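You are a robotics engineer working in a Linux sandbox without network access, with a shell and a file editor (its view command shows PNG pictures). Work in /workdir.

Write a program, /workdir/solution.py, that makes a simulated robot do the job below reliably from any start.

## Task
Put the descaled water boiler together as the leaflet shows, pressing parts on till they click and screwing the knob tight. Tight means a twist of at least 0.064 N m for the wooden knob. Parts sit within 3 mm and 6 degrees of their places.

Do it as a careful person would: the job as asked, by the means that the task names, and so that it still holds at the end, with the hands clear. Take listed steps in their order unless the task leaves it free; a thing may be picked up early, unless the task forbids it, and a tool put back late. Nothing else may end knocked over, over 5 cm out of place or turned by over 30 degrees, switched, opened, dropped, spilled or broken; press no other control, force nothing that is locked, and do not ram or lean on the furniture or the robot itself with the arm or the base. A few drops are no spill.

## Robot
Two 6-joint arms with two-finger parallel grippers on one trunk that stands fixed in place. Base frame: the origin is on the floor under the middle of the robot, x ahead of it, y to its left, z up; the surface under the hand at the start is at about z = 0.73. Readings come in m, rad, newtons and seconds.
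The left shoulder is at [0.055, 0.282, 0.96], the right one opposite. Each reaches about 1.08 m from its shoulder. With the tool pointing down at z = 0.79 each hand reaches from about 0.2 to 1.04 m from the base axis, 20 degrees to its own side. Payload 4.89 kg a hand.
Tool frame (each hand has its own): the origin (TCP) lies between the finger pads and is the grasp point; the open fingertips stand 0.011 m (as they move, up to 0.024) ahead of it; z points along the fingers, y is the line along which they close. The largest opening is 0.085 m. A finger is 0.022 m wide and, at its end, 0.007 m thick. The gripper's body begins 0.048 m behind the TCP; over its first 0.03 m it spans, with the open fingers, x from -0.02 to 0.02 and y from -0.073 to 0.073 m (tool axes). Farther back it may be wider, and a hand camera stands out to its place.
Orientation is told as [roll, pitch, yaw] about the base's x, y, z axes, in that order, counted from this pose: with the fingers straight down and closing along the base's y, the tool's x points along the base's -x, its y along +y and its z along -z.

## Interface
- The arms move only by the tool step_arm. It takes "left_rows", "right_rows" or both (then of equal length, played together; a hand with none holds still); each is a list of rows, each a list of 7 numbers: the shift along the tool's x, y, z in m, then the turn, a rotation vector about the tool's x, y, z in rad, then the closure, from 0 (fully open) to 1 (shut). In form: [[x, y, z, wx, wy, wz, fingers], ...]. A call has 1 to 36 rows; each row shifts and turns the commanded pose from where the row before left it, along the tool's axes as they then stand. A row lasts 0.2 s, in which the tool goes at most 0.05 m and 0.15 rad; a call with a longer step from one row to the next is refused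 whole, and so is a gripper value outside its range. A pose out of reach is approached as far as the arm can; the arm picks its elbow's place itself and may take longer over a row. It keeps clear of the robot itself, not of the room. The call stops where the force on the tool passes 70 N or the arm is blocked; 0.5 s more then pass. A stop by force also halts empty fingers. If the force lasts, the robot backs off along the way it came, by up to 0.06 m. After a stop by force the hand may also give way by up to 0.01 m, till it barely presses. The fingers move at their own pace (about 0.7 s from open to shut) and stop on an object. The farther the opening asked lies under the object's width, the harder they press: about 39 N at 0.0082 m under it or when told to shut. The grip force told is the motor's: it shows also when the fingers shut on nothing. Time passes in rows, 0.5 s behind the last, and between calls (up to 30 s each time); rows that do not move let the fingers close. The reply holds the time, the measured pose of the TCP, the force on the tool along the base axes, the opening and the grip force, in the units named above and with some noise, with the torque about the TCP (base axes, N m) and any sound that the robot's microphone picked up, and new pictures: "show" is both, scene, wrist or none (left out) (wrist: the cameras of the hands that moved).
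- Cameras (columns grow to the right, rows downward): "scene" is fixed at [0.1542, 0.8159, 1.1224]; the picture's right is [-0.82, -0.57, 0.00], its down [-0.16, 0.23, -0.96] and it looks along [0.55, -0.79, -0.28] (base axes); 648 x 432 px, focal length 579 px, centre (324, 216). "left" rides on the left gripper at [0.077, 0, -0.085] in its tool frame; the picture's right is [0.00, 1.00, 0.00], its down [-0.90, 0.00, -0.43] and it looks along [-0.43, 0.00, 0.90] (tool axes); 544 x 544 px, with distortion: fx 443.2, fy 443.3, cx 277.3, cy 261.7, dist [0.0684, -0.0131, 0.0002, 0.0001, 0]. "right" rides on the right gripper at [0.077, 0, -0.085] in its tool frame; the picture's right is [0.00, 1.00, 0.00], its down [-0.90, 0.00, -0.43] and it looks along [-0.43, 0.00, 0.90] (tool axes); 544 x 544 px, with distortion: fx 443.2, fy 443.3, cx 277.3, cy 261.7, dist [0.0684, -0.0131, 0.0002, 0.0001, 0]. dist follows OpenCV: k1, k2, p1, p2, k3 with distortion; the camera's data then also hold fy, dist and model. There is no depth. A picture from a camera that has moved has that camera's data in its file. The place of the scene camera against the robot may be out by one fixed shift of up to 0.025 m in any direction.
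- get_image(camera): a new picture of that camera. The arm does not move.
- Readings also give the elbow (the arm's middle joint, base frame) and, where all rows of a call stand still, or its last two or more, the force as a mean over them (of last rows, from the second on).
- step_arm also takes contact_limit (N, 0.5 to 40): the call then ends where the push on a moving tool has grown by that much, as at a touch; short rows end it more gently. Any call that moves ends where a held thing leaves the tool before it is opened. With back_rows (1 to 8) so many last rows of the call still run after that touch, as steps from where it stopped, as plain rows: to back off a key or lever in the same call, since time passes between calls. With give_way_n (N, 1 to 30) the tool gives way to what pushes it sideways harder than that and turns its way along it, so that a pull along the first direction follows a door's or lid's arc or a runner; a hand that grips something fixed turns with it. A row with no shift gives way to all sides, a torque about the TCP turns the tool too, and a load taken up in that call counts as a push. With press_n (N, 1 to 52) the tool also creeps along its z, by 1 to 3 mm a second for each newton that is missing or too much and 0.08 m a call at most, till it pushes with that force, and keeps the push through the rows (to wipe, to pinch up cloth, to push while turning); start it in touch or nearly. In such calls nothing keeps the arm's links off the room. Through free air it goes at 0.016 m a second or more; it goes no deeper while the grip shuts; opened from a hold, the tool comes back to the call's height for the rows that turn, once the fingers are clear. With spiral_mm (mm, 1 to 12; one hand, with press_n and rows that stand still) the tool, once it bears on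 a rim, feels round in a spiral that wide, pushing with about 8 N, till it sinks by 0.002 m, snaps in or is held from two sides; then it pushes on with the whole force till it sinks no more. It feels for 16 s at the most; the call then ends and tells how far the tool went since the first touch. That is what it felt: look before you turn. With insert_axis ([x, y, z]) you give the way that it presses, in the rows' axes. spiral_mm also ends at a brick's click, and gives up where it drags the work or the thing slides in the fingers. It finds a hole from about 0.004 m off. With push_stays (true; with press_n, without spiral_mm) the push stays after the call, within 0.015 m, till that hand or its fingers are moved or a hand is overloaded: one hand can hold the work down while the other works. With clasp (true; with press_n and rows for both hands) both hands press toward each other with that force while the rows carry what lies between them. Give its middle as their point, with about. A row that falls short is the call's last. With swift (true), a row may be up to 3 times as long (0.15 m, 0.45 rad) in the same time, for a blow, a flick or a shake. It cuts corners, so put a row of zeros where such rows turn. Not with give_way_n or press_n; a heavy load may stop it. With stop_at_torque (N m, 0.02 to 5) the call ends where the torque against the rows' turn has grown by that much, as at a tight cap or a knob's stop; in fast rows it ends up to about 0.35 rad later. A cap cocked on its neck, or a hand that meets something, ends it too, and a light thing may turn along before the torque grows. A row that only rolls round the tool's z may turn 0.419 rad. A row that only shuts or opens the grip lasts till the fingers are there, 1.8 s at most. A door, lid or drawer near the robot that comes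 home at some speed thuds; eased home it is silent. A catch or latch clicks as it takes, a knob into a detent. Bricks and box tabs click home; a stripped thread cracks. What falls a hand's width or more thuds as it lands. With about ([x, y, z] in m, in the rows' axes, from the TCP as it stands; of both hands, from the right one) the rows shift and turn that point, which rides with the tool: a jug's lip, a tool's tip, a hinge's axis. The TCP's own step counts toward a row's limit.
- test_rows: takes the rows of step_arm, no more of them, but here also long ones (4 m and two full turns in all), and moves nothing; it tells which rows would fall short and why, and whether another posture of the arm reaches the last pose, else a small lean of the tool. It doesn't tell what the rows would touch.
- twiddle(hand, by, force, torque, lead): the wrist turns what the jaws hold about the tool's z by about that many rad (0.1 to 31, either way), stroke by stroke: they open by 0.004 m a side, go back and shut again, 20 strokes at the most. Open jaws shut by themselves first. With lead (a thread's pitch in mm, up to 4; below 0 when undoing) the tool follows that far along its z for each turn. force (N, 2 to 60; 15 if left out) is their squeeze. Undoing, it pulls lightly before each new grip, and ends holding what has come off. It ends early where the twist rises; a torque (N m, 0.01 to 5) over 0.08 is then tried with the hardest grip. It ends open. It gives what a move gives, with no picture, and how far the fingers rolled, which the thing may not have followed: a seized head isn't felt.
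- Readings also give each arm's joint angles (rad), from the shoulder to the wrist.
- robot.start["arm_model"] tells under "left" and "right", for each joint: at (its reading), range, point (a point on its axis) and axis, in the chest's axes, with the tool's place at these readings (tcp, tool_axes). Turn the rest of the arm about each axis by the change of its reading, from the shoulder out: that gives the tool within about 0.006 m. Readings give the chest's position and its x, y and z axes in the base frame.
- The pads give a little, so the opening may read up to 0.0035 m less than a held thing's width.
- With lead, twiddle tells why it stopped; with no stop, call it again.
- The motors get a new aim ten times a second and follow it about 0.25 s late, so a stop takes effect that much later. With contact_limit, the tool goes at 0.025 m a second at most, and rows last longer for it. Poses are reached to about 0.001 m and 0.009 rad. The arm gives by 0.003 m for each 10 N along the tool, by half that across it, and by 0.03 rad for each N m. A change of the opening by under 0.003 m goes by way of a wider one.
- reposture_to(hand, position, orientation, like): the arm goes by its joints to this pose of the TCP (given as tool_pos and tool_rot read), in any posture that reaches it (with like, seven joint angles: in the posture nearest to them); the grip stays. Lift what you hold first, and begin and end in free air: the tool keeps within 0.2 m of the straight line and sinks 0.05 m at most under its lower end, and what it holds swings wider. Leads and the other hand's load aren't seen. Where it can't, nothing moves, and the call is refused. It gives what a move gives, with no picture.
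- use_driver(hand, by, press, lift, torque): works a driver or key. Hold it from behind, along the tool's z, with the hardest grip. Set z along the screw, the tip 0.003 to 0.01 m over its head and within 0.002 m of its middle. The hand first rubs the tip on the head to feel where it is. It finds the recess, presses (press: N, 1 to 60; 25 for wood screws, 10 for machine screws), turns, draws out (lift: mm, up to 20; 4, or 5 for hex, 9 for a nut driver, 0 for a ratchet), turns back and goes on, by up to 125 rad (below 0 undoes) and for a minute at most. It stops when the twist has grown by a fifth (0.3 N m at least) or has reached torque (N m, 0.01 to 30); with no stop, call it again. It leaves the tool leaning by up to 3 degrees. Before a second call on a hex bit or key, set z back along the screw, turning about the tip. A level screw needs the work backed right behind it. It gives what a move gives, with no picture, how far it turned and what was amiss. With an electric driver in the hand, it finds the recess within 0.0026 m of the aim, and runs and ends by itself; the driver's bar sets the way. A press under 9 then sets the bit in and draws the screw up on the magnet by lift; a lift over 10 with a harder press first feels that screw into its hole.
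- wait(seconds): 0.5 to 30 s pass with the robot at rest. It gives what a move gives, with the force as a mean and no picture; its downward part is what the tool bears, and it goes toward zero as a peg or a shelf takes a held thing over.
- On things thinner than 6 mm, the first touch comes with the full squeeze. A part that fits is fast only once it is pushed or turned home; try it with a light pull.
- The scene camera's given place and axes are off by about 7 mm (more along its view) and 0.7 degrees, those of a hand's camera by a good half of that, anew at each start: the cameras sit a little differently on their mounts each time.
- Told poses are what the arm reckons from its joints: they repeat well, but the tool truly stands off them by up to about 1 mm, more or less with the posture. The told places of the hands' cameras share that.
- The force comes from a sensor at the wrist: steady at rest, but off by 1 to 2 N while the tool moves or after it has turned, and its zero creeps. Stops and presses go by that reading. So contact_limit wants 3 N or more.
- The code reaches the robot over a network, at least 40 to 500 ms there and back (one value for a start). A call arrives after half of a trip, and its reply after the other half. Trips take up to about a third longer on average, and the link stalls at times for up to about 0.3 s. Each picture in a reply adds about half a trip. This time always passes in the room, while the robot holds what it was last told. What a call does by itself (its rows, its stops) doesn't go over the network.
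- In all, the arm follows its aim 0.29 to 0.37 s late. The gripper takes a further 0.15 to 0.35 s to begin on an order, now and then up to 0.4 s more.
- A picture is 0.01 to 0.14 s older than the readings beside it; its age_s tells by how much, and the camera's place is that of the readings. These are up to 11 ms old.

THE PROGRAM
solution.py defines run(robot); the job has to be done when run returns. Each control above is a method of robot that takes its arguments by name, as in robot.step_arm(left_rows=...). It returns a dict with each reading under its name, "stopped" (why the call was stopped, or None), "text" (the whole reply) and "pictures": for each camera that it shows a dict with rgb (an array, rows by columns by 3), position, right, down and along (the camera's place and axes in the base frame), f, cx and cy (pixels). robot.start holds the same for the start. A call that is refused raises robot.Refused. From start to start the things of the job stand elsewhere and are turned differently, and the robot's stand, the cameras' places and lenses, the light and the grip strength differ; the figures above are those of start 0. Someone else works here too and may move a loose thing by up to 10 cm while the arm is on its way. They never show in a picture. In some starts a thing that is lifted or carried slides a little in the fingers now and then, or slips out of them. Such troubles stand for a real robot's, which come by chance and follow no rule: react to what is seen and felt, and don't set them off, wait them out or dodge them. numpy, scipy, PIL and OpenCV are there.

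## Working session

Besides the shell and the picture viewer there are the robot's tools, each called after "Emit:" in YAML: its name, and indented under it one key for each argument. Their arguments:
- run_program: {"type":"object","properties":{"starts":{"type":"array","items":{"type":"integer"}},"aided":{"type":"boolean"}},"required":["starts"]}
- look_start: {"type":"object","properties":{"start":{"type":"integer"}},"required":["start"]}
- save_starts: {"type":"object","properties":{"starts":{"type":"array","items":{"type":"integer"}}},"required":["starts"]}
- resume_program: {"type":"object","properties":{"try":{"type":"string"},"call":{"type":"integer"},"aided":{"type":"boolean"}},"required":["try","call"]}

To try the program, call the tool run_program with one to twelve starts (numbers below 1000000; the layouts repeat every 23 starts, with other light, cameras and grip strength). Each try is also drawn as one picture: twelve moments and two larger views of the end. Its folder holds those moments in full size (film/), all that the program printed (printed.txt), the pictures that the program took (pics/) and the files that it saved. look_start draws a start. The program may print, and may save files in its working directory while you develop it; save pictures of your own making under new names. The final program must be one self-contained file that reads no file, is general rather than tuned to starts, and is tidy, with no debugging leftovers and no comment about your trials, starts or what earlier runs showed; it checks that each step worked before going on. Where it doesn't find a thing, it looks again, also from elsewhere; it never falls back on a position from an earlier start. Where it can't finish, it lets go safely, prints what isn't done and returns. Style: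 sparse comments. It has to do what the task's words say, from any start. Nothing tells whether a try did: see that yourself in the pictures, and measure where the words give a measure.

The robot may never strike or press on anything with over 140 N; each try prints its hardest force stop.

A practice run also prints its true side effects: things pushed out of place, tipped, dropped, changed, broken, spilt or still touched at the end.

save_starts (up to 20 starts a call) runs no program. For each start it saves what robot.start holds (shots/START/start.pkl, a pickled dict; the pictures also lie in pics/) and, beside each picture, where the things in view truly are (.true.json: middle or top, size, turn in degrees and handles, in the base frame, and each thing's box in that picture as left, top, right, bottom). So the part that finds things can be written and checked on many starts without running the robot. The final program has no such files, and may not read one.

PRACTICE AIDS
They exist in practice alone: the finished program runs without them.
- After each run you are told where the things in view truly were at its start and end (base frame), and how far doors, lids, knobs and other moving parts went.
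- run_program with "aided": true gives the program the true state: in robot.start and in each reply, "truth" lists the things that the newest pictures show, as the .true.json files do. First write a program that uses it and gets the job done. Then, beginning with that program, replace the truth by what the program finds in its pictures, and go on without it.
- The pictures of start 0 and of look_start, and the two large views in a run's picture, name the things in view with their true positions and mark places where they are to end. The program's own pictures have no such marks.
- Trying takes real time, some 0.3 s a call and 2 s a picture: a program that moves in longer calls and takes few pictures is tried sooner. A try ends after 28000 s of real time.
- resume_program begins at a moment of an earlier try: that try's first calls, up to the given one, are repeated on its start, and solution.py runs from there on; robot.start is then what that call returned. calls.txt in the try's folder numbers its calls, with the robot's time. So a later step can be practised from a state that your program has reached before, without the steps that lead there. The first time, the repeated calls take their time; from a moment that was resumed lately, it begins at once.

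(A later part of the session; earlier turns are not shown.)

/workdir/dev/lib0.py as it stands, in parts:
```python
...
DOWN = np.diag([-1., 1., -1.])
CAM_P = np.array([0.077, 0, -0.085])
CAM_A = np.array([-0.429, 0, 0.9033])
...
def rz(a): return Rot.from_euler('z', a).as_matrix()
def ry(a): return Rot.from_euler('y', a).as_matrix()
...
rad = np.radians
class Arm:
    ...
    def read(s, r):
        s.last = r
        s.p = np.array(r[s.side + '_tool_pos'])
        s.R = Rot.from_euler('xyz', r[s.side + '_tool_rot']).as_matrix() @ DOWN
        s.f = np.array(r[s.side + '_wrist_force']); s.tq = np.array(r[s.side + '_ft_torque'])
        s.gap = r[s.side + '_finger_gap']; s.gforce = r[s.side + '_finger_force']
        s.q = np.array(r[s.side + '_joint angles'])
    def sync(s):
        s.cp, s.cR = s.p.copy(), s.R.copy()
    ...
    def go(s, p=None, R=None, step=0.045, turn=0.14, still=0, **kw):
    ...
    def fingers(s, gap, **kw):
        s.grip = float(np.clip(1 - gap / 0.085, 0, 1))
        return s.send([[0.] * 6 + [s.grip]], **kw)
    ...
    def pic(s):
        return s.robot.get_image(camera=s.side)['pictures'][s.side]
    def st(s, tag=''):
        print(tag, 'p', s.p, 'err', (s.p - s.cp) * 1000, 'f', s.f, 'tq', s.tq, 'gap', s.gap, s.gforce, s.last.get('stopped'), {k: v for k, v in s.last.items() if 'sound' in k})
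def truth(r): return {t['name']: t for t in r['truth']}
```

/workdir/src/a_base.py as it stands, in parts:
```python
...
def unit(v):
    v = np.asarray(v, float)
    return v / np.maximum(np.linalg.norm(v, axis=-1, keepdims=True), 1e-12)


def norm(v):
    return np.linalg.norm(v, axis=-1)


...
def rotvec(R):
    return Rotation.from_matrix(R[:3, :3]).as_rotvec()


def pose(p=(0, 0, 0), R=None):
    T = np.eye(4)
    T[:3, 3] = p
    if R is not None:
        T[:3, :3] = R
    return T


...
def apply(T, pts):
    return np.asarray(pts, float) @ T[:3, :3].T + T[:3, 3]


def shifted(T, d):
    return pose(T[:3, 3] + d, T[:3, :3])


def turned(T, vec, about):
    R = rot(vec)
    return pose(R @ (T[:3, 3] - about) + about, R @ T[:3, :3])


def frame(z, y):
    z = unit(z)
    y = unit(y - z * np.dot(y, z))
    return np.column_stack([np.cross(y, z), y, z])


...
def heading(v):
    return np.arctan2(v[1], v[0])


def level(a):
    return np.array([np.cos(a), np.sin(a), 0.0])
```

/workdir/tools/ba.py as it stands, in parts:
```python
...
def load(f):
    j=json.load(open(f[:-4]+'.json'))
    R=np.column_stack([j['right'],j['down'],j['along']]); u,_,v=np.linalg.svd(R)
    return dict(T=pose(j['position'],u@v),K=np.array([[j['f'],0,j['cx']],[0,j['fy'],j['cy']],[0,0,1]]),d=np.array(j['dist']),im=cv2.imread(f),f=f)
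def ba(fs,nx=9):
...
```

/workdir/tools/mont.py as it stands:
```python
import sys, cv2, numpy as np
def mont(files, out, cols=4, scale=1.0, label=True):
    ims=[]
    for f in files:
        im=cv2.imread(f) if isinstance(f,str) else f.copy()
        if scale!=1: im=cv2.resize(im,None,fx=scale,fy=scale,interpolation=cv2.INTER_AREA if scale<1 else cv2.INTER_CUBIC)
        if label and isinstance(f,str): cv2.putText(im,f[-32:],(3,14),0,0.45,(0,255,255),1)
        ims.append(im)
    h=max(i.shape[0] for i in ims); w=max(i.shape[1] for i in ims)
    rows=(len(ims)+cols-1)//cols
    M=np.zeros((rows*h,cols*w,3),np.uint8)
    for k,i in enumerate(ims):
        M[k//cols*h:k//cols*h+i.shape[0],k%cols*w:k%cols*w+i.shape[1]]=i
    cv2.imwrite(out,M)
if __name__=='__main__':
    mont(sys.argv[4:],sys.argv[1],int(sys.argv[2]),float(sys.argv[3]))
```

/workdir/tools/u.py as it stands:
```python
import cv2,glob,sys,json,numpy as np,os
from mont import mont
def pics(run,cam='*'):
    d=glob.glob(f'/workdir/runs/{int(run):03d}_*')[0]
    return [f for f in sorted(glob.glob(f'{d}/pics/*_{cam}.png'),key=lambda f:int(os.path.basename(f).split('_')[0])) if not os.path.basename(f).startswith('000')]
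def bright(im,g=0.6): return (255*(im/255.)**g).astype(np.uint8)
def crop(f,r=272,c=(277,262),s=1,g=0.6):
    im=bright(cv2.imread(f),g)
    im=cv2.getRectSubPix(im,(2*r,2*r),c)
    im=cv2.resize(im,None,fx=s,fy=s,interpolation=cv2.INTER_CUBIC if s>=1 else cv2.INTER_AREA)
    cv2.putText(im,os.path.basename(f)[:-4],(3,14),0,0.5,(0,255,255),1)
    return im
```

View /workdir/v/a.png

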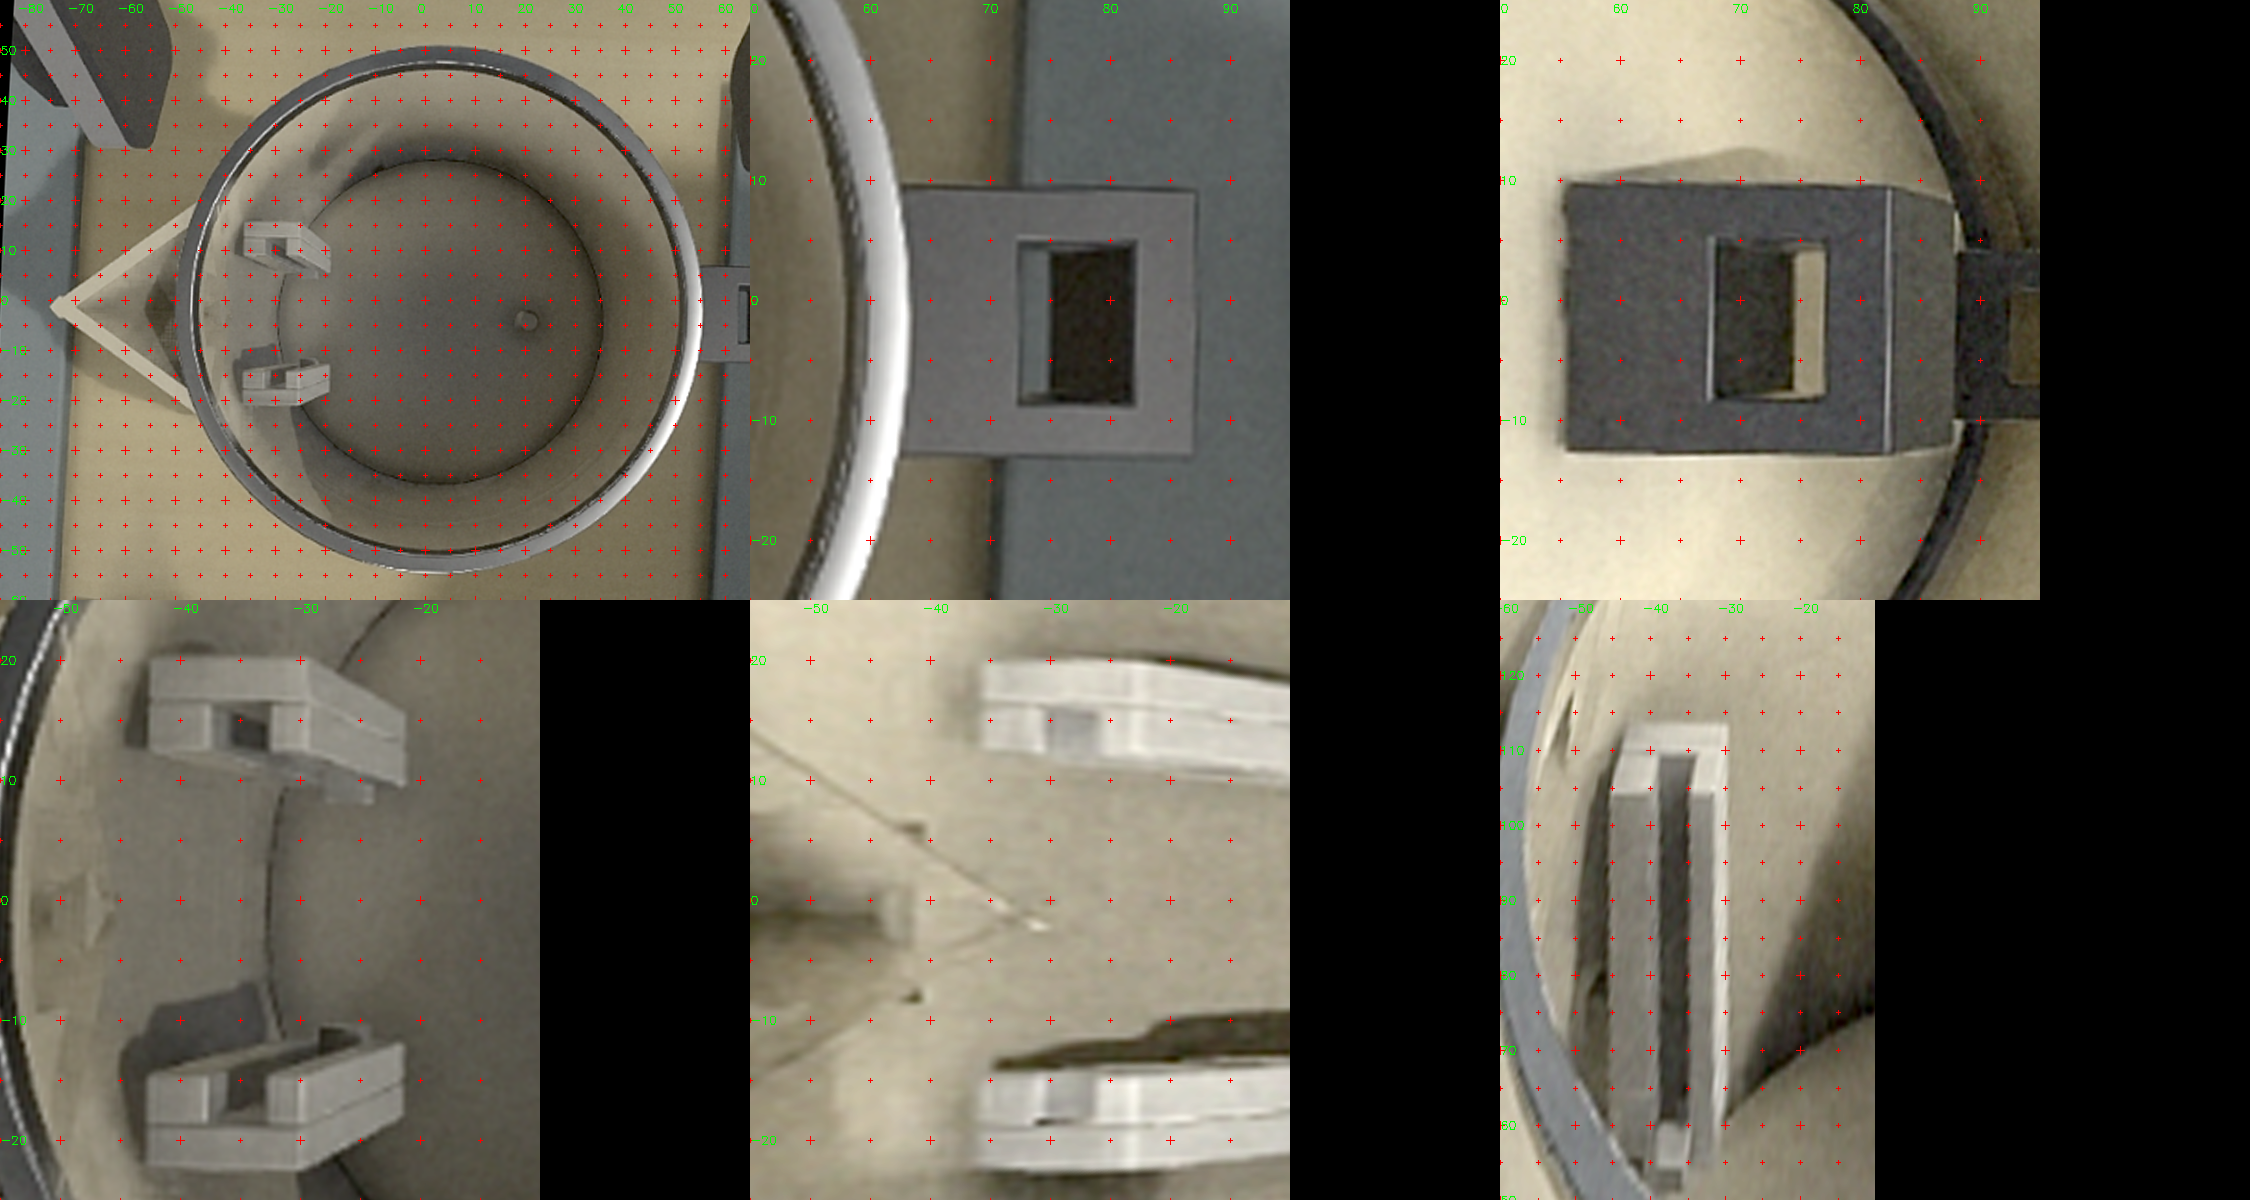

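```bash
cd /workdir; cat > src/b_shape.py <<'E'


# ---------------------------------------------------------------- shapes (given in mm)

def box(xs, ys, zs):
    return np.array(list(itertools.product(xs, ys, zs)), float)


def slab(xz, half):
    return np.array([(x, y, z) for x, z in xz for y in (-half, half)], float)


def rectangle(xs, ys, z):
    return [(xs[0], ys[0], z), (xs[1], ys[0], z), (xs[1], ys[1], z), (xs[0], ys[1], z)]


def dotted(a, b, gap):
    n = max(1, int(round(norm(b - a) / gap)))
    return a + np.outer((np.arange(n) + 0.5) / n, b - a), np.tile(unit(b - a), (n, 1))


def ring(x, r, z, gap):
    a = np.linspace(0, 2 * np.pi, int(np.clip(2 * np.pi * r / gap, 12, 140)), endpoint=False)
    return (np.column_stack([x + r * np.cos(a), r * np.sin(a), z + 0 * a]),
            np.column_stack([-np.sin(a), np.cos(a), 0 * a]))


class Shape:
    """Convex blocks and turned profiles (x of the axis, [(r, z), ...]), plus drawn loops and rings."""

    def __init__(self, blocks=(), lathes=(), loops=(), rings=(), gap=1.2):
        self.gap = gap * MM
        self.blocks = [np.asarray(b, float) * MM for b in blocks]
        self.lathes = [(x * MM, np.asarray(p, float) * MM) for x, p in lathes]
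        hulls = [ConvexHull(b) for b in self.blocks]
        self.planes = [np.unique(h.equations.round(7), axis=0) for h in hulls]
        edges = [self.creases(h) for h in hulls]
        for loop in loops:
            loop = np.asarray(loop, float) * MM
            edges += [dotted(a, b, self.gap) for a, b in zip(loop, np.roll(loop, -1, 0))]
        edges += [ring(x * MM, r * MM, z * MM, self.gap) for x, r, z in rings]
        self.points = np.vstack([e[0] for e in edges])
        self.tangents = np.vstack([e[1] for e in edges])
        self.pieces = list(self.blocks)
        for x, profile in self.lathes:
            for a, b in zip(profile, profile[1:]):
                if a[1] != b[1]:
                    self.pieces.append(np.vstack([ring(x, *a, 3 * MM)[0], ring(x, *b, 3 * MM)[0]]))
        self.corners = np.vstack(self.pieces)
        self.middle = (self.corners.min(0) + self.corners.max(0)) / 2

    def creases(self, hull):
        found = []
        for i, neighbours in enumerate(hull.neighbors):
            for k, j in enumerate(neighbours):
                if j > i and hull.equations[i, :3] @ hull.equations[j, :3] < 0.94:
                    found.append(dotted(*hull.points[np.delete(hull.simplices[i], k)], self.gap))
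        pts, tans = np.vstack([f[0] for f in found]), np.vstack([f[1] for f in found])
        u = unit(np.cross(tans, [0.31, 0.53, 0.79]))
        v = np.cross(tans, u)
        filled = sum(self.contains(pts + 0.2 * MM * (np.cos(a) * u + np.sin(a) * v)).astype(int)
                     for a in np.arange(24) * np.pi / 12)
        sharp = (abs(filled - 12) > 1) & (filled < 23)
        return pts[sharp], tans[sharp]

    def contains(self, pts):
        inside = np.zeros(len(pts), bool)
        for planes in self.planes:
            inside |= (pts @ planes[:, :3].T + planes[:, 3] < 1e-7).all(1)
        for x, profile in self.lathes:
            r, z = np.hypot(pts[:, 0] - x, pts[:, 1]), pts[:, 2]
            odd = np.zeros(len(pts), bool)
            for (r0, z0), (r1, z1) in zip(profile, np.roll(profile, -1, 0)):
                if z0 != z1:
                    odd ^= ((z0 > z) != (z1 > z)) & (r < r0 + (z - z0) * (r1 - r0) / (z1 - z0))
            inside |= odd
        return inside

    def hides(self, pts, eye):
        ray = unit(eye - pts)
        start = pts + 0.3 * MM * ray
        reach = norm(eye - pts)
        hidden = np.zeros(len(pts), bool)
        with np.errstate(divide="ignore", invalid="ignore"):
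            for planes in self.planes:
                rate = ray @ planes[:, :3].T
                t = -(start @ planes[:, :3].T + planes[:, 3] + 0.02 * MM) / rate
                enter = np.where(rate < 0, t, 0).max(1)
                hidden |= (np.maximum(enter, 0) < np.where(rate >= 0, t, np.inf).min(1)) & (enter < reach)
            for x, profile in self.lathes:
                q = start - x * X
                for (r0, z0), (r1, z1) in zip(profile, profile[1:]):
                    if z0 == z1:
                        t = (z0 - q[:, 2]) / ray[:, 2]
                        r = norm(q[:, :2] + t[:, None] * ray[:, :2])
                        hidden |= (t > 0) & (t < reach) & (r >= min(r0, r1)) & (r < max(r0, r1))
                        continue
                    slope = (r1 - r0) / (z1 - z0)
                    r, dr = r0 - 0.03 * MM + slope * (q[:, 2] - z0), slope * ray[:, 2]
                    a = (ray[:, :2] ** 2).sum(1) - dr ** 2
                    b = (q[:, :2] * ray[:, :2]).sum(1) - r * dr
                    root = np.sqrt(b * b - a * ((q[:, :2] ** 2).sum(1) - r * r))
                    for t in ((-b - root) / a, (-b + root) / a):
                        z = q[:, 2] + t * ray[:, 2]
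                        hidden |= (t > 0) & (t < reach) & (z > min(z0, z1)) & (z < max(z0, z1))
        return hidden

    def outline(self, eye):
        """Points and directions of the edges seen from eye, in the shape's own frame."""
        pts, tans = [self.points], [self.tangents]
        for x, profile in self.lathes:
            e = eye - x * X
            for (r0, z0), (r1, z1) in zip(profile, profile[1:]):
                if z1 - z0 < 2 * MM:
                    continue
                cosine = (r0 + (r1 - r0) / (z1 - z0) * (e[2] - z0)) / max(norm(e[:2]), 1e-9)
                if abs(cosine) < 1:
                    for sign in (-1, 1):
                        out = level(heading(e) + sign * np.arccos(cosine))
                        p, t = dotted(x * X + r0 * out + z0 * Z, x * X + r1 * out + z1 * Z,
                                      max(self.gap, (z1 - z0) / 40))
                        pts.append(p)
                        tans.append(t)
        pts, tans = np.vstack(pts), np.vstack(tans)
        seen = ~self.hides(pts, eye) & (abs((unit(eye - pts) * tans).sum(1)) < 0.97)
        return pts[seen], tans[seen]
E
cat > src/d_view.py <<'E'


# ---------------------------------------------------------------- pictures

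def sample(image, uv):
    flat = np.ascontiguousarray(uv, np.float32).reshape(-1, 2)
    padded = np.vstack([flat, np.zeros((-len(flat) % 512 or 512, 2), np.float32)]).reshape(-1, 512, 2)
    out = cv2.remap(image, padded, None, cv2.INTER_LINEAR, borderMode=cv2.BORDER_REPLICATE)
    return out.reshape((-1,) + image.shape[2:])[:len(flat)].reshape(uv.shape[:-1] + image.shape[2:])


class Mount:
    """How a camera truly sits against its told place."""

    def __init__(self):
        self.offset = np.eye(4)


class View:
    def __init__(self, picture, mount):
        u, _, v = np.linalg.svd(np.column_stack([picture["right"], picture["down"], picture["along"]]))
        self.told = pose(picture["position"], u @ v)
        self.mount = mount
        self.focal = np.array([picture["f"], picture.get("fy", picture["f"])], float)
        self.centre = np.array([picture["cx"], picture["cy"]], float)
        self.dist = np.array(picture.get("dist", np.zeros(5)), float)
        self.rgb = np.asarray(picture["rgb"], np.uint8)
        self.size = np.array(self.rgb.shape[1::-1])
        self.free = np.ones(self.rgb.shape[:2], np.uint8)
        self.screens = []
        self._slopes = None

    @property
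    def T(self):
        return self.told @ self.mount.offset

    @property
    def eye(self):
        return self.T[:3, 3]

    @property
    def slopes(self):
        if self._slopes is None:
            log = np.log(cv2.GaussianBlur(self.rgb.astype(np.float32), (0, 0), 0.7) + 25)
            self._slopes = [cv2.Sobel(log, cv2.CV_32F, dx, 1 - dx, scale=1 / 8) for dx in (1, 0)]
        return self._slopes

    def pixels(self, q):
        x, y = (q[..., i] / np.maximum(q[..., 2], 0.01) for i in (0, 1))
        k1, k2, p1, p2, k3 = self.dist
        r2 = np.minimum(x * x + y * y, 1.5)
        k = 1 + r2 * (k1 + r2 * (k2 + r2 * k3))
        return np.stack([x * k + 2 * p1 * x * y + p2 * (r2 + 2 * x * x),
                         y * k + 2 * p2 * x * y + p1 * (r2 + 2 * y * y)], -1) * self.focal + self.centre

    def project(self, pts):
        return self.pixels(apply(inv(self.T), pts))

    def rays(self, uv):
        K = np.array([[self.focal[0], 0, self.centre[0]], [0, self.focal[1], self.centre[1]], [0, 0, 1]])
        xy = cv2.undistortPoints(np.asarray(uv, float).reshape(-1, 1, 2), K, self.dist)[:, 0]
        return unit(np.column_stack([xy, np.ones(len(xy))]) @ self.T[:3, :3].T)

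    def on_level(self, uv, z):
        rays = self.rays(uv)
        return self.eye + rays * ((z - self.eye[2]) / np.minimum(rays[:, 2:], -1e-3))

    def shows(self, uv, margin=4):
        return ((uv > margin) & (uv < self.size - 1 - margin)).all(-1) & (sample(self.free, uv) > 0)

    def edges_of(self, shape, T):
        """The visible edge points of a placed shape: in its frame, in pixels, and their pixel normals."""
        pts, tans = shape.outline(apply(inv(T), self.eye))
        world = apply(T, pts)
        uv = self.project(world)
        seen = self.shows(uv)
        for other, place in self.screens:
            if other is not shape:
                seen &= ~other.hides(apply(inv(place), world), apply(inv(place), self.eye))
        pts, uv = pts[seen], uv[seen]
        along = unit(self.project(apply(T, pts + 0.1 * MM * tans[seen])) - uv)
        return pts, uv, np.column_stack([-along[:, 1], along[:, 0]])

    def contrast(self, uv, normals):
        gx, gy = (sample(g, uv) for g in self.slopes)
        nx, ny = normals[..., :1], normals[..., 1:]
        return np.maximum(norm(gx * nx + gy * ny) - 0.5 * norm(gy * nx - gx * ny), 0)

    def find_edges(self, uv, normals, reach):
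        """Offset along each normal to the likeliest edge in the picture, and how clear it is."""
        steps = np.arange(-np.ceil(reach) - 1, np.ceil(reach) + 1.1)
        along = np.column_stack([normals[:, 1], -normals[:, 0]])[:, None]
        line = uv[:, None] + steps[:, None] * normals[:, None]
        c = sum(self.contrast(line + s * along, normals[:, None]) for s in (-1, 0, 1)) / 3
        before, mid, after = c[:, :-2], c[:, 1:-1], c[:, 2:]
        clear = mid ** 2 / (mid ** 2 + 0.03 ** 2)
        merit = clear * mid ** 0.3 * np.exp(-(steps[1:-1] / reach) ** 2) * (mid >= before) * (mid > after)
        at = np.arange(len(uv)), merit.argmax(1)
        bend = np.minimum(before[at] - 2 * mid[at] + after[at], -1e-9)
        fine = np.clip(0.5 * (before[at] - after[at]) / bend, -0.5, 0.5)
        return steps[1:-1][at[1]] + fine, clear[at] * (merit[at] > 0)
E
cat > tools/meas.py <<'E'
from u import *
for f in ('a_base','b_shape','d_view'): exec(open(f'/workdir/src/{f}.py').read())
np.set_printoptions(precision=4,suppress=True,linewidth=200)
def loadpic(f):
    j=json.load(open(f[:-4]+'.json')); j['rgb']=cv2.imread(f)[...,::-1]; return j
def views(run,mounts):
    out={}
    for f in pics(run):
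        n,c=os.path.basename(f)[:-4].split('_')
        if c in mounts: out[int(n)]=View(loadpic(f),mounts[c]); out[int(n)].name=n
    return out
def overlay(v,shape,T,size=480,g=0.6,pad=12,dots=True):
    pts,uv,n=v.edges_of(shape,T)
    if len(uv)==0: return np.zeros((size,size,3),np.uint8)
    c=(uv.min(0)+uv.max(0))/2; r=(uv.max(0)-uv.min(0)).max()/2+pad; s=size/2/r
    M=np.array([[s,0,size/2-s*c[0]],[0,s,size/2-s*c[1]]])
    im=cv2.warpAffine(bright(v.rgb[...,::-1],g),M,(size,size),flags=cv2.INTER_CUBIC)
    if dots:
        for p in uv: cv2.circle(im,tuple(np.int32((M@[*p,1])*16)),12,(0,255,0),-1,cv2.LINE_AA,4)
    cv2.putText(im,str(getattr(v,'name','')),(3,14),0,0.5,(0,255,255),1)
    return im
def dpose(x): return pose(x[:3]*MM,rot(x[3:6]*DEG))
def measure(make,par,groups,free=(),mounts=(),sig=(10,10,10,10,10,10),reaches=(8,6,4,3,2,2,1.5,1.5),psig=3):
    """groups: list of [T, views]; fits poses, shape parameters, mounts"""
    par=dict(par); free=list(free); ng=len(groups); N=6*ng+6*len(mounts)+len(free)
    acc=np.zeros(N); prior=1/np.r_[np.tile(sig,ng),np.tile([5,5,5,.5,.5,.5],len(mounts)),[psig]*len(free)]**2
    for reach in reaches:
        S=make(**par); Sd=[make(**{**par,k:par[k]+0.02}) for k in free]
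        H=np.diag(prior); b=-prior*acc; rs=[]
        for gi,(T,vs) in enumerate(groups):
            for v in vs:
                pts,uv,n=v.edges_of(S,T)
                if not len(pts): continue
                off,w=v.find_edges(uv,n,reach)
                w=w/(1+(off/(reach*0.4))**2); J=np.zeros((len(pts),N)); rs.append(off[w>0.2])
                mid=apply(T,S.middle)
                for k in range(6):
                    e=np.eye(6)[k]*0.01
                    T2=shifted(turned(T,e[3:]*DEG,mid),e[:3]*MM)
                    J[:,6*gi+k]=((v.project(apply(T2,pts))-uv)*n).sum(1)/0.01
                    for mi,m in enumerate(mounts):
                        if v.mount is m: J[:,6*ng+6*mi+k]=((v.pixels(apply(inv(v.T@dpose(e))@T,pts))-uv)*n).sum(1)/0.01
                for k,S2 in enumerate(Sd):
                    p2,_=S2.outline(apply(inv(T),v.eye)); d,i=cKDTree(p2).query(pts)
                    J[:,N-len(free)+k]=np.where(d<0.1*MM,((v.project(apply(T,p2[i]))-uv)*n).sum(1)/0.02,0)
                H+=J.T@(J*w[:,None]); b+=J.T@(w*off)
        x=np.linalg.solve(H,b); acc+=x
        for gi,g in enumerate(groups): g[0]=shifted(turned(g[0],x[6*gi+3:6*gi+6]*DEG,apply(g[0],S.middle)),x[6*gi:6*gi+3]*MM)
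        for mi,m in enumerate(mounts): m.offset=m.offset@dpose(x[6*ng+6*mi:][:6])
        for k,nm in enumerate(free): par[nm]+=x[N-len(free)+k]
    sd=np.sqrt(np.diag(np.linalg.inv(H)))
    print('rms',np.sqrt(np.mean(np.concatenate(rs)**2)),' '.join(f'{k}={par[k]:.2f}({sd[N-len(free)+i]:.2f})' for i,k in enumerate(free)))
    for g in groups: print('  pose',g[0][:3,3],'mid',apply(g[0],S.middle),Rotation.from_matrix(g[0][:3,:3]).as_euler('xyz',degrees=True).round(2))
    for m in mounts: print('  mount',m.offset[:3,3]/MM,rotvec(m.offset)/DEG)
    return par
E
cat > tools/m_body.py <<'E'
from meas import *
M={'left':Mount(),'right':Mount()}
M['left'].offset=dpose(np.array([-0.47,-4.64,6.1,0.2527,-0.2714,-0.249]))
V=views(4,M)
def body(ro=53.5,zo=139,ri=48.5,zi=139,uz=112,uh=16,ux=83,w=11,h0=68,h1=78,hw=7,lz=32,lh=20,lx=83,rb=64,zb=18,rz=107,rl=50,r0=-46,r1=-33.5,ry0=14.5,ry1=22,sp=-78,sz=137,sy=22,rw=62,rt=52.5):
    blocks=[box((50,ux),(-w,w),(uz-uh,uz)),box((58,lx),(-w,w),(lz-lh,lz)),box((r0,r1),(ry0,ry1),(rz-rl,rz)),box((r0,r1),(-ry0,-ry1),(rz-rl,rz))]
    return Shape(blocks,[(0,[(0,0),(rb,0),(rb,zb),(rw,zb),(rt,zo-3),(ro,zo-3),(ro,zo),(ri,zi+1e-3),(59,zb+2),(0,zb+2)])],[rectangle((h0,h1),(-hw,hw),uz),rectangle((h0,h1),(-hw,hw),lz)],[(0,ro,zo),(0,ri,zi),(0,rb,0),(0,rw+.05,zb)])
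import inspect
def defaults(f): return {k:p.default for k,p in inspect.signature(f).parameters.items()}
if __name__=='__main__':
    par=defaults(body)
    G=[[pose([0.632,0.011,0.73],rot(-88*DEG*Z)),[V[i] for i in (3,6,8,10,13,15,18,20,22)]]]
    measure(body,par,G,sig=(5,5,.01,.01,.01,3),mounts=[M['left']])
    G[0][1]+=[V[i] for i in (28,30,32,35,37,46)]
    measure(body,par,G,sig=(.01,.01,.01,.01,.01,.01),mounts=[M['right']],reaches=(15,12,8,6,4))
    par=measure(body,par,G,free=[k for k in par if k[0]!='s'],sig=(5,5,.01,.01,.01,3),mounts=[M['left'],M['right']],reaches=(6,5,4,4,3,3,2,2,2))
    mont([overlay(V[i],body(**par),G[0][0],600) for i in (3,8,22,28,32,35)],'../v/a.png',3)
E
cd tools; time python3 m_body.py
```

```text
rms 0.6185296466641541 
  pose [0.6316 0.0118 0.73  ] mid [0.6317 0.0023 0.7995] [  0.    -0.   -88.98]
  mount [ 1.0155 -3.7573  5.5451] [ 0.4756 -0.6984  0.4011]
rms 1.4236846896711617 
  pose [0.6316 0.0119 0.73  ] mid [0.6317 0.0024 0.7995] [  0.03   0.03 -88.99]
  mount [ 0.44    1.7262 -1.5379] [ 0.9034 -0.6767 -0.1902]
rms 0.6918062971896735 ro=52.96(0.03) zo=138.56(0.04) ri=48.80(0.03) zi=136.58(0.05) uz=110.66(0.08) uh=16.50(0.15) ux=83.35(0.06) w=11.02(0.02) h0=67.79(0.08) h1=77.42(0.08) hw=6.59(0.05) lz=28.41(0.10) lh=20.80(0.17) lx=81.30(0.08) rb=63.11(0.05) zb=21.34(0.13) rz=106.93(0.08) rl=49.85(0.19) r0=-47.45(0.05) r1=-33.80(0.04) ry0=13.81(0.02) ry1=22.30(0.03) rw=61.01(0.05) rt=54.46(0.06)
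  pose [0.6317 0.0119 0.73  ] mid [0.6319 0.0018 0.7993] [  0.05   0.03 -88.37]
  mount [-0.4276 -4.0237  7.1796] [ 0.4017 -0.2218 -0.2495]
  mount [-1.7619 -0.3741  1.4417] [ 0.5997 -0.2333 -0.1806]
real	0m12.627s
user	0m19.651s
sys	0m0.123s
```

View /workdir/v/a.png

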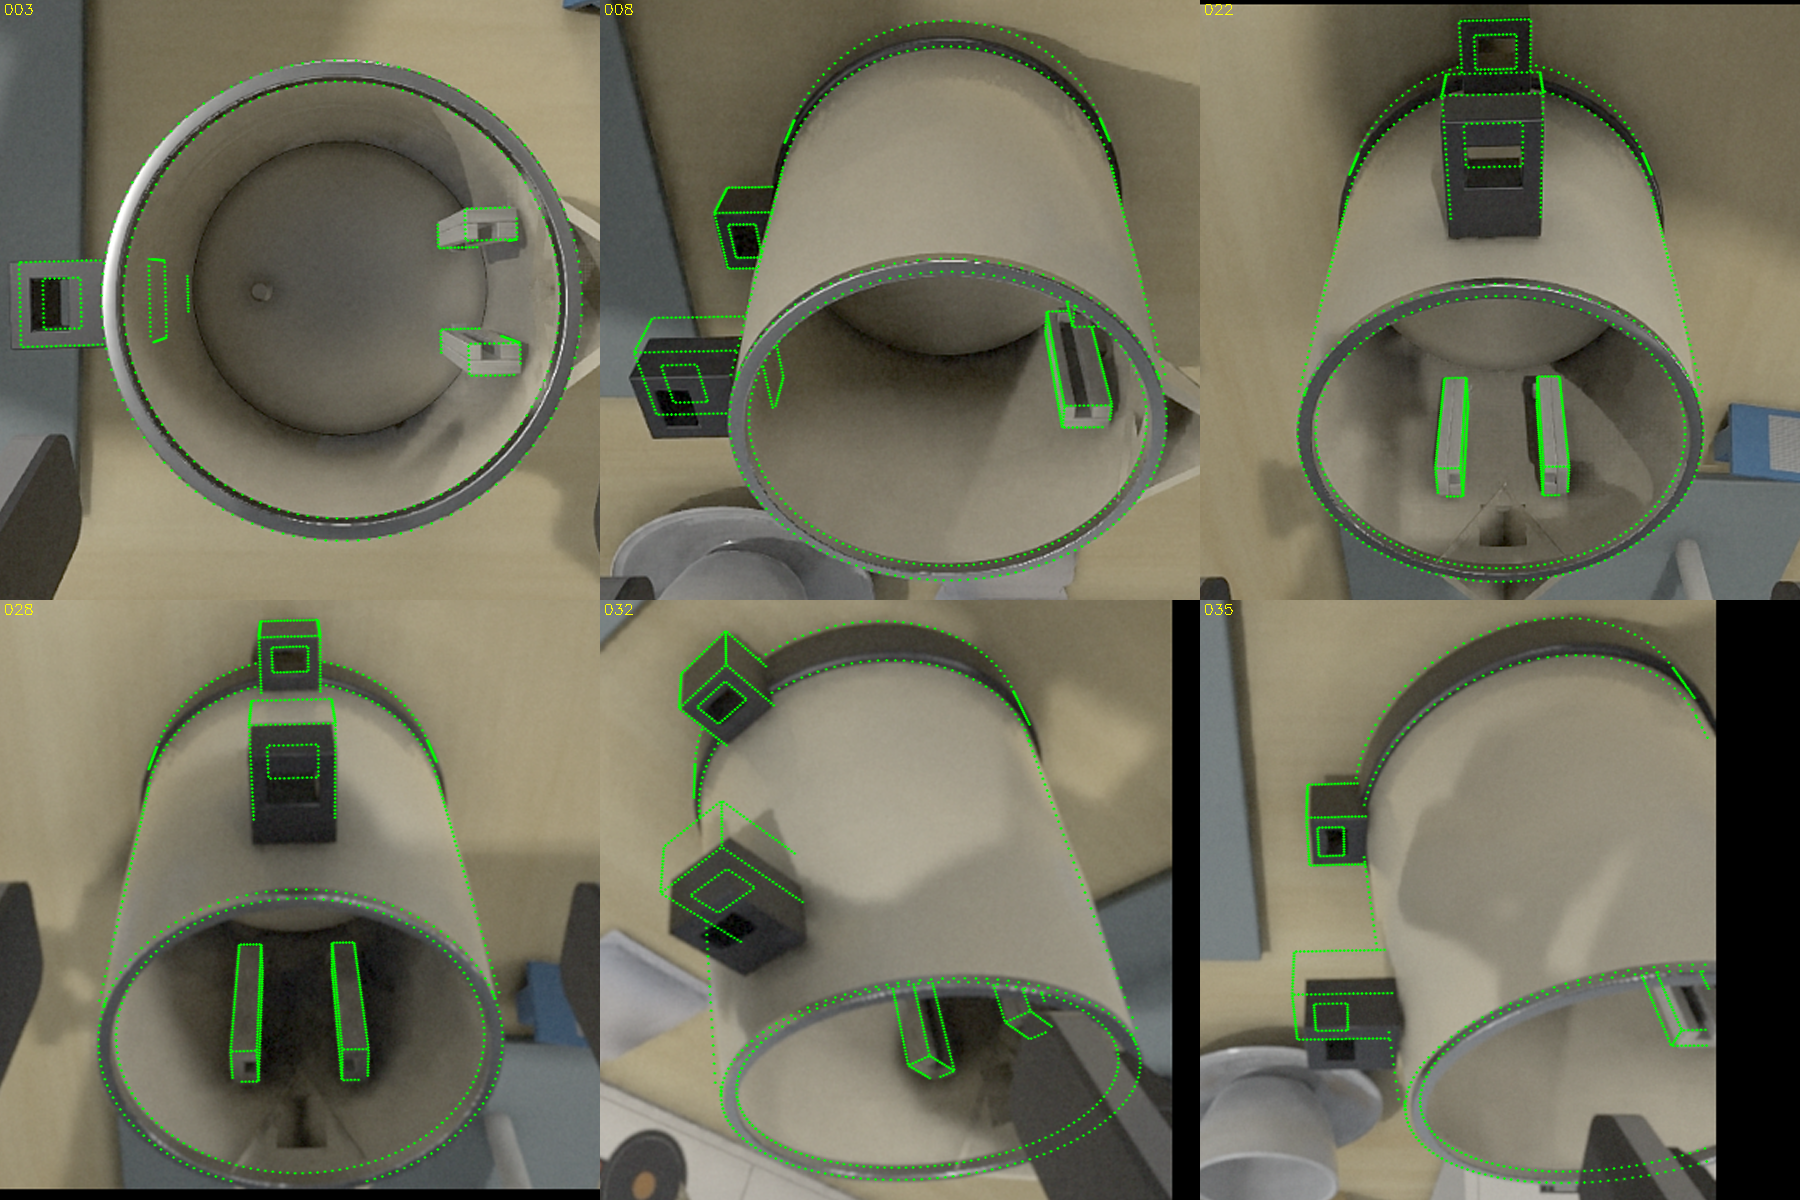

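```bash
cd /workdir; python3 - <<'E'
s=open('src/b_shape.py').read()
s=s.replace('''plus drawn loops and rings."""

    def __init__(self, blocks=(), lathes=(), loops=(), rings=(), gap=1.2):
        self.gap = gap * MM
''','''plus drawn lines, rings and wire hoops."""

    def __init__(self, blocks=(), lathes=(), lines=(), rings=(), hoops=(), gap=1.2):
        self.gap = gap * MM
        self.hoops = [(*ring(0, r * MM, z * MM, self.gap), wire * MM) for r, z, wire in hoops]
''')
s=s.replace('''        for loop in loops:
            loop = np.asarray(loop, float) * MM
            edges += [dotted(a, b, self.gap) for a, b in zip(loop, np.roll(loop, -1, 0))]
''','''        for line in lines:
            line = np.asarray(line, float) * MM
            edges += [dotted(a, b, self.gap) for a, b in zip(line, line[1:])]
''')
s=s.replace("(xs[0], ys[1], z)]","(xs[0], ys[1], z), (xs[0], ys[0], z)]")
s=s.replace("edges = [self.creases(h) for h in hulls]","edges = [np.zeros((2, 0, 3))] + [self.creases(h) for h in hulls]")
s=s.replace('''        pts, tans = [self.points], [self.tangents]
''','''        pts, tans = [self.points], [self.tangents]
        for p, t, wire in self.hoops:
            across = wire * unit(np.cross(t, eye - p))
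            pts += [p + across, p - across]
            tans += [t, t]
''')
open('src/b_shape.py','w').write(s)
E
cat >> tools/meas.py <<'E'
import inspect
def defaults(f): return {k:p.default for k,p in inspect.signature(f).parameters.items()}
E
cat > tools/m_body.py <<'E'
from meas import *
M={'left':Mount(),'right':Mount()}
M['left'].offset=dpose(np.array([-0.47,-4.64,6.1,0.2527,-0.2714,-0.249]))
M['right'].offset=dpose(np.array([-1.76,-0.37,1.44,0.6,-0.23,-0.18]))
V=views(4,M)
def body(R=51,zo=138,rho=2,uz=122,uh=16,ux=83,w=11,h0=68,h1=78,hw=7,lz=29,lh=20,lx=83,rb=64,zb=20,rz=107,rl=50,r0=-47.4,r1=-33.8,ry0=14,ry1=22.3,sp=-77,sz=137,sy=21,sz2=136,rw=62,rt=52.5,px=33,pz=32,pr=3.5,rf=62,g0=-43,g1=-38,gy=18.3):
    blocks=[box((54,ux),(-w,w),(uz-uh,uz)),box((61,lx),(-w,w),(lz-lh,lz)),box((r0,r1),(ry0,ry1),(rz-rl,rz)),box((r0,r1),(-ry0,-ry1),(rz-rl,rz))]
    lines=[rectangle((h0,h1),(-hw,hw),uz),rectangle((h0,h1),(-hw,hw),lz),[(-49,sy,sz2),(sp,0,sz),(-49,-sy,sz2)]]
    lines+=[[(g0,s*ry0,rz-rl),(g0,s*ry0,rz),(g0,s*gy,rz),(g1,s*gy,rz),(g1,s*ry0,rz),(g1,s*ry0,rz-rl)] for s in (-1,1)]
    return Shape(blocks,[(0,[(0,0),(rf,0),(rb,1.99),(rb,zb),(rw,zb),(rt,zo-2),(R,zo+1),(49.5,zo-2),(59,zb+2),(0,zb+2)])],lines,[(0,rb,1.99),(0,rw+.05,zb),(px,pr,pz)],[(R,zo,rho)])
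if __name__=='__main__':
    par=defaults(body)
    G=[[pose([0.6317,0.0119,0.73],rot(-88.4*DEG*Z)),[V[i] for i in (3,6,8,10,13,15,18,20,22,28,30,32,35,37,46)]]]
    par=measure(body,par,G,free=[k for k in par if k!='rf'],sig=(5,5,.001,.001,.001,3),mounts=[M['left'],M['right']],reaches=(6,5,4,4,3,3,2,2,2,1.5,1.5))
    mont([overlay(V[i],body(**par),G[0][0],600) for i in (13,8,32)],'../v/a.png',3)
E
cd tools; time python3 m_body.py
```

```text
rms 0.535719721011244 R=50.45(0.03) zo=136.83(0.04) rho=2.25(0.01) uz=120.80(0.05) uh=17.02(0.09) ux=80.30(0.05) w=10.57(0.02) h0=66.52(0.06) h1=75.36(0.05) hw=6.17(0.04) lz=30.29(0.09) lh=21.23(0.17) lx=80.49(0.06) rb=62.28(0.05) zb=23.28(0.13) rz=107.03(0.07) rl=49.25(0.18) r0=-46.87(0.05) r1=-33.49(0.04) ry0=13.65(0.02) ry1=22.06(0.02) sp=-77.67(0.09) sz=137.98(0.11) sy=20.46(0.06) sz2=137.96(0.11) rw=60.18(0.04) rt=54.24(0.07) px=29.64(0.14) pz=35.97(0.52) pr=2.53(0.08) g0=-40.61(0.06) g1=-36.59(0.05) gy=18.21(0.08)
  pose [0.6316 0.0119 0.73  ] mid [0.6319 0.0028 0.7989] [  0.    -0.   -87.88]
  mount [-1.0881 -4.2528  9.2877] [ 0.3157 -0.0046 -0.6706]
  mount [-3.6183 -2.7598  5.2758] [-0.0607  0.1677 -0.498 ]
real	0m19.564s
user	0m34.353s
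sys	0m0.092s
```

View /workdir/v/a.png

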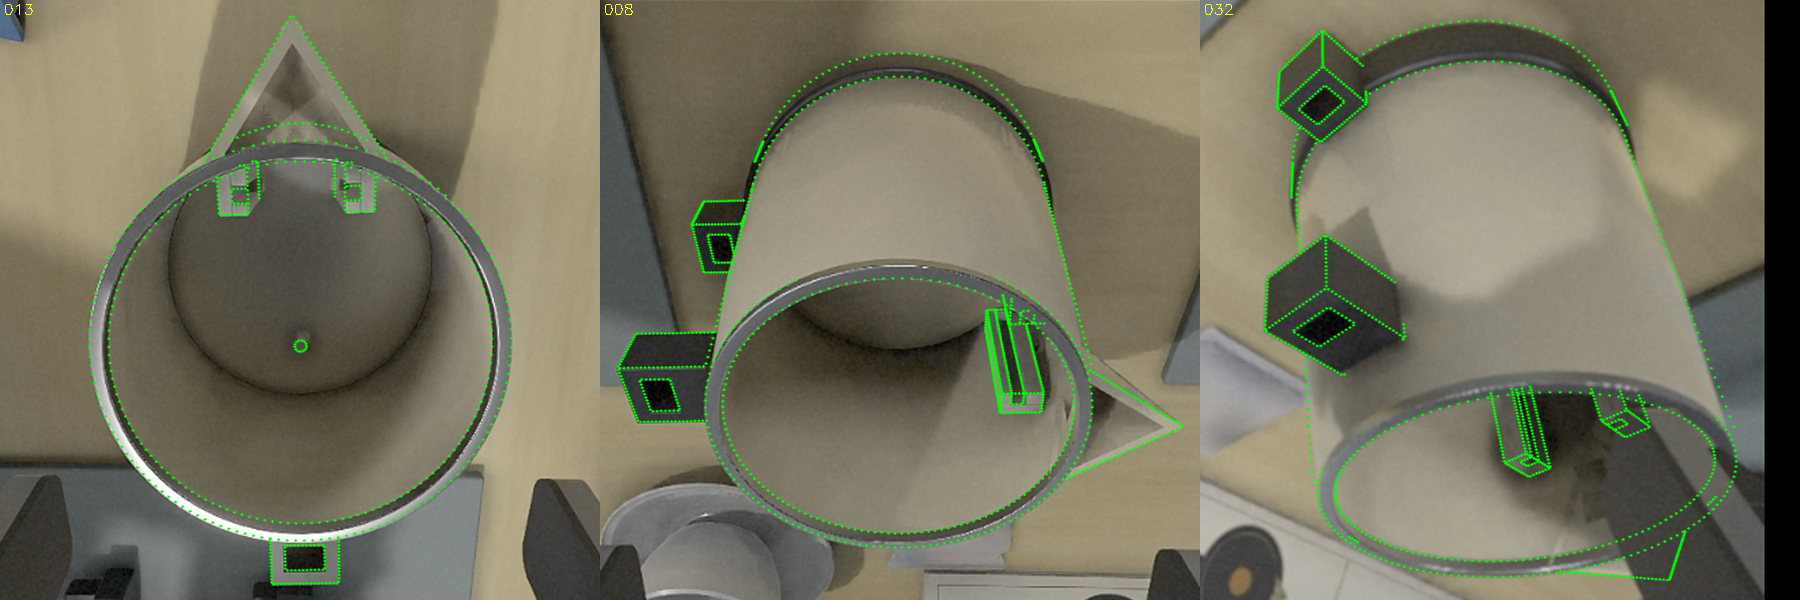

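```bash
cd /workdir; cat > dev/e3.py <<'E'
LOG=[]
def snap(A, B):
    p = A.pic(); p = {k: v for k, v in p.items() if k != 'rgb'}
    LOG.append(dict(side=A.side, pic=p, p=A.p, R=A.R, gap=A.gap, op=B.p, oR=B.R, ogap=B.gap))
    print('cam in tool', A.R.T @ (p['position'] - A.p), A.R.T @ p['along'], 'gap', A.gap)
    pickle.dump(LOG, open('log.pkl', 'wb'))
def extra(r):
    print('   >>', [l for l in r['text'].split('\n') if not l.startswith(('left_', 'right_', 'chest', 'left joints', 'right joints'))], [k for k in r if not k.startswith(('left_', 'right_', 'chest'))])
def run(robot):
    L, Rr = Arm(robot, 'left'), Arm(robot, 'right')
    L.go([0.52, 0.36, 0.95]); L.sync()
    for g in (0.085, 0.06, 0.04, 0.02, 0.0):
        r = L.fingers(g); extra(r); snap(L, Rr)
    Rr.go([0.6, -0.05, 1.0], rz(rad(0)) @ DOWN); Rr.sync()
    Rr.fingers(0.03)
    L.go([0.6, 0.25, 1.0]); 
    R = rz(rad(-90)) @ ry(rad(-55)) @ DOWN
    L.go(np.array([0.59, -0.05, 1.06]) - R @ (CAM_A * 0.32 + CAM_P), R); snap(L, Rr)
    Rr.go(None, rz(rad(-90)) @ DOWN); snap(L, Rr)
    Rr.fingers(0.0); snap(L, Rr)
    Rr.fingers(0.085); snap(L, Rr)
    L.go([0.6, 0.35, 1.0], DOWN); L.sync()
    Rr.go([0.55, -0.4, 1.0], DOWN)
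    L.go([0.62, 0.12, 0.95], rz(rad(0)) @ DOWN); L.sync()
    L.go([0.62, 0.24, 0.95]); L.sync()
    L.go([0.74, 0.17, 0.95], rz(rad(-60)) @ DOWN); L.sync()
    L.go([0.76, 0.15, 0.77]); L.st(); L.sync(); snap(L, Rr)
    r = L.go(L.p - [0, 0, 0.025], step=0.002, contact_limit=4); L.st('touch'); extra(r)
    for i in range(2):
        r = L.go(still=2); L.st('still'); extra(r)
    for i in range(3):
        r = L.go(L.cp - [0, 0, 0.001], still=2); L.st('1mm')
    for i in range(2):
        r = L.go(still=2); L.st('still')
    r = L.go(still=10, press_n=20); L.st('press'); extra(r)
    r = L.go(still=2); L.st('still')
    L.sync(); L.go(L.p + [0, 0, 0.2]); L.st('up'); L.sync()
    L.fingers(0.03)
    R = rz(rad(90)) @ DOWN
    L.go([0.632 - 0.051, 0.012, 0.93], R); L.sync(); L.go(still=3); L.st('free')
    r = L.go([0.632 - 0.051, 0.012, 0.87], step=0.005, contact_limit=5); L.st('down'); extra(r)
    r = L.fingers(0); L.st('grip'); extra(r); snap(L, Rr)
    r = L.go(L.cp + [0, 0, 0.02], step=0.004, still=4); L.st('lift'); extra(r); snap(L, Rr)
    print(truth(robot.get_image(camera='scene'))['water boiler body'])
    c = np.array([0.632 - 0.07, 0.012, 0.89])
    r = L.go(c + rz(rad(-60)) @ [-0.051, 0, 0], rz(rad(-60)) @ R, step=0.01, turn=0.08, still=3); L.st('turn'); extra(r)
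    print(truth(robot.get_image(camera='scene'))['water boiler body'])
    r = L.go(L.cp - [0, 0, 0.02], step=0.003, still=3); L.st('set'); extra(r)
    L.fingers(0.03); L.go(L.cp + [0, 0, 0.1])
E
cat dev/lib0.py dev/e3.py > solution.py
```

```text
(no output)
```

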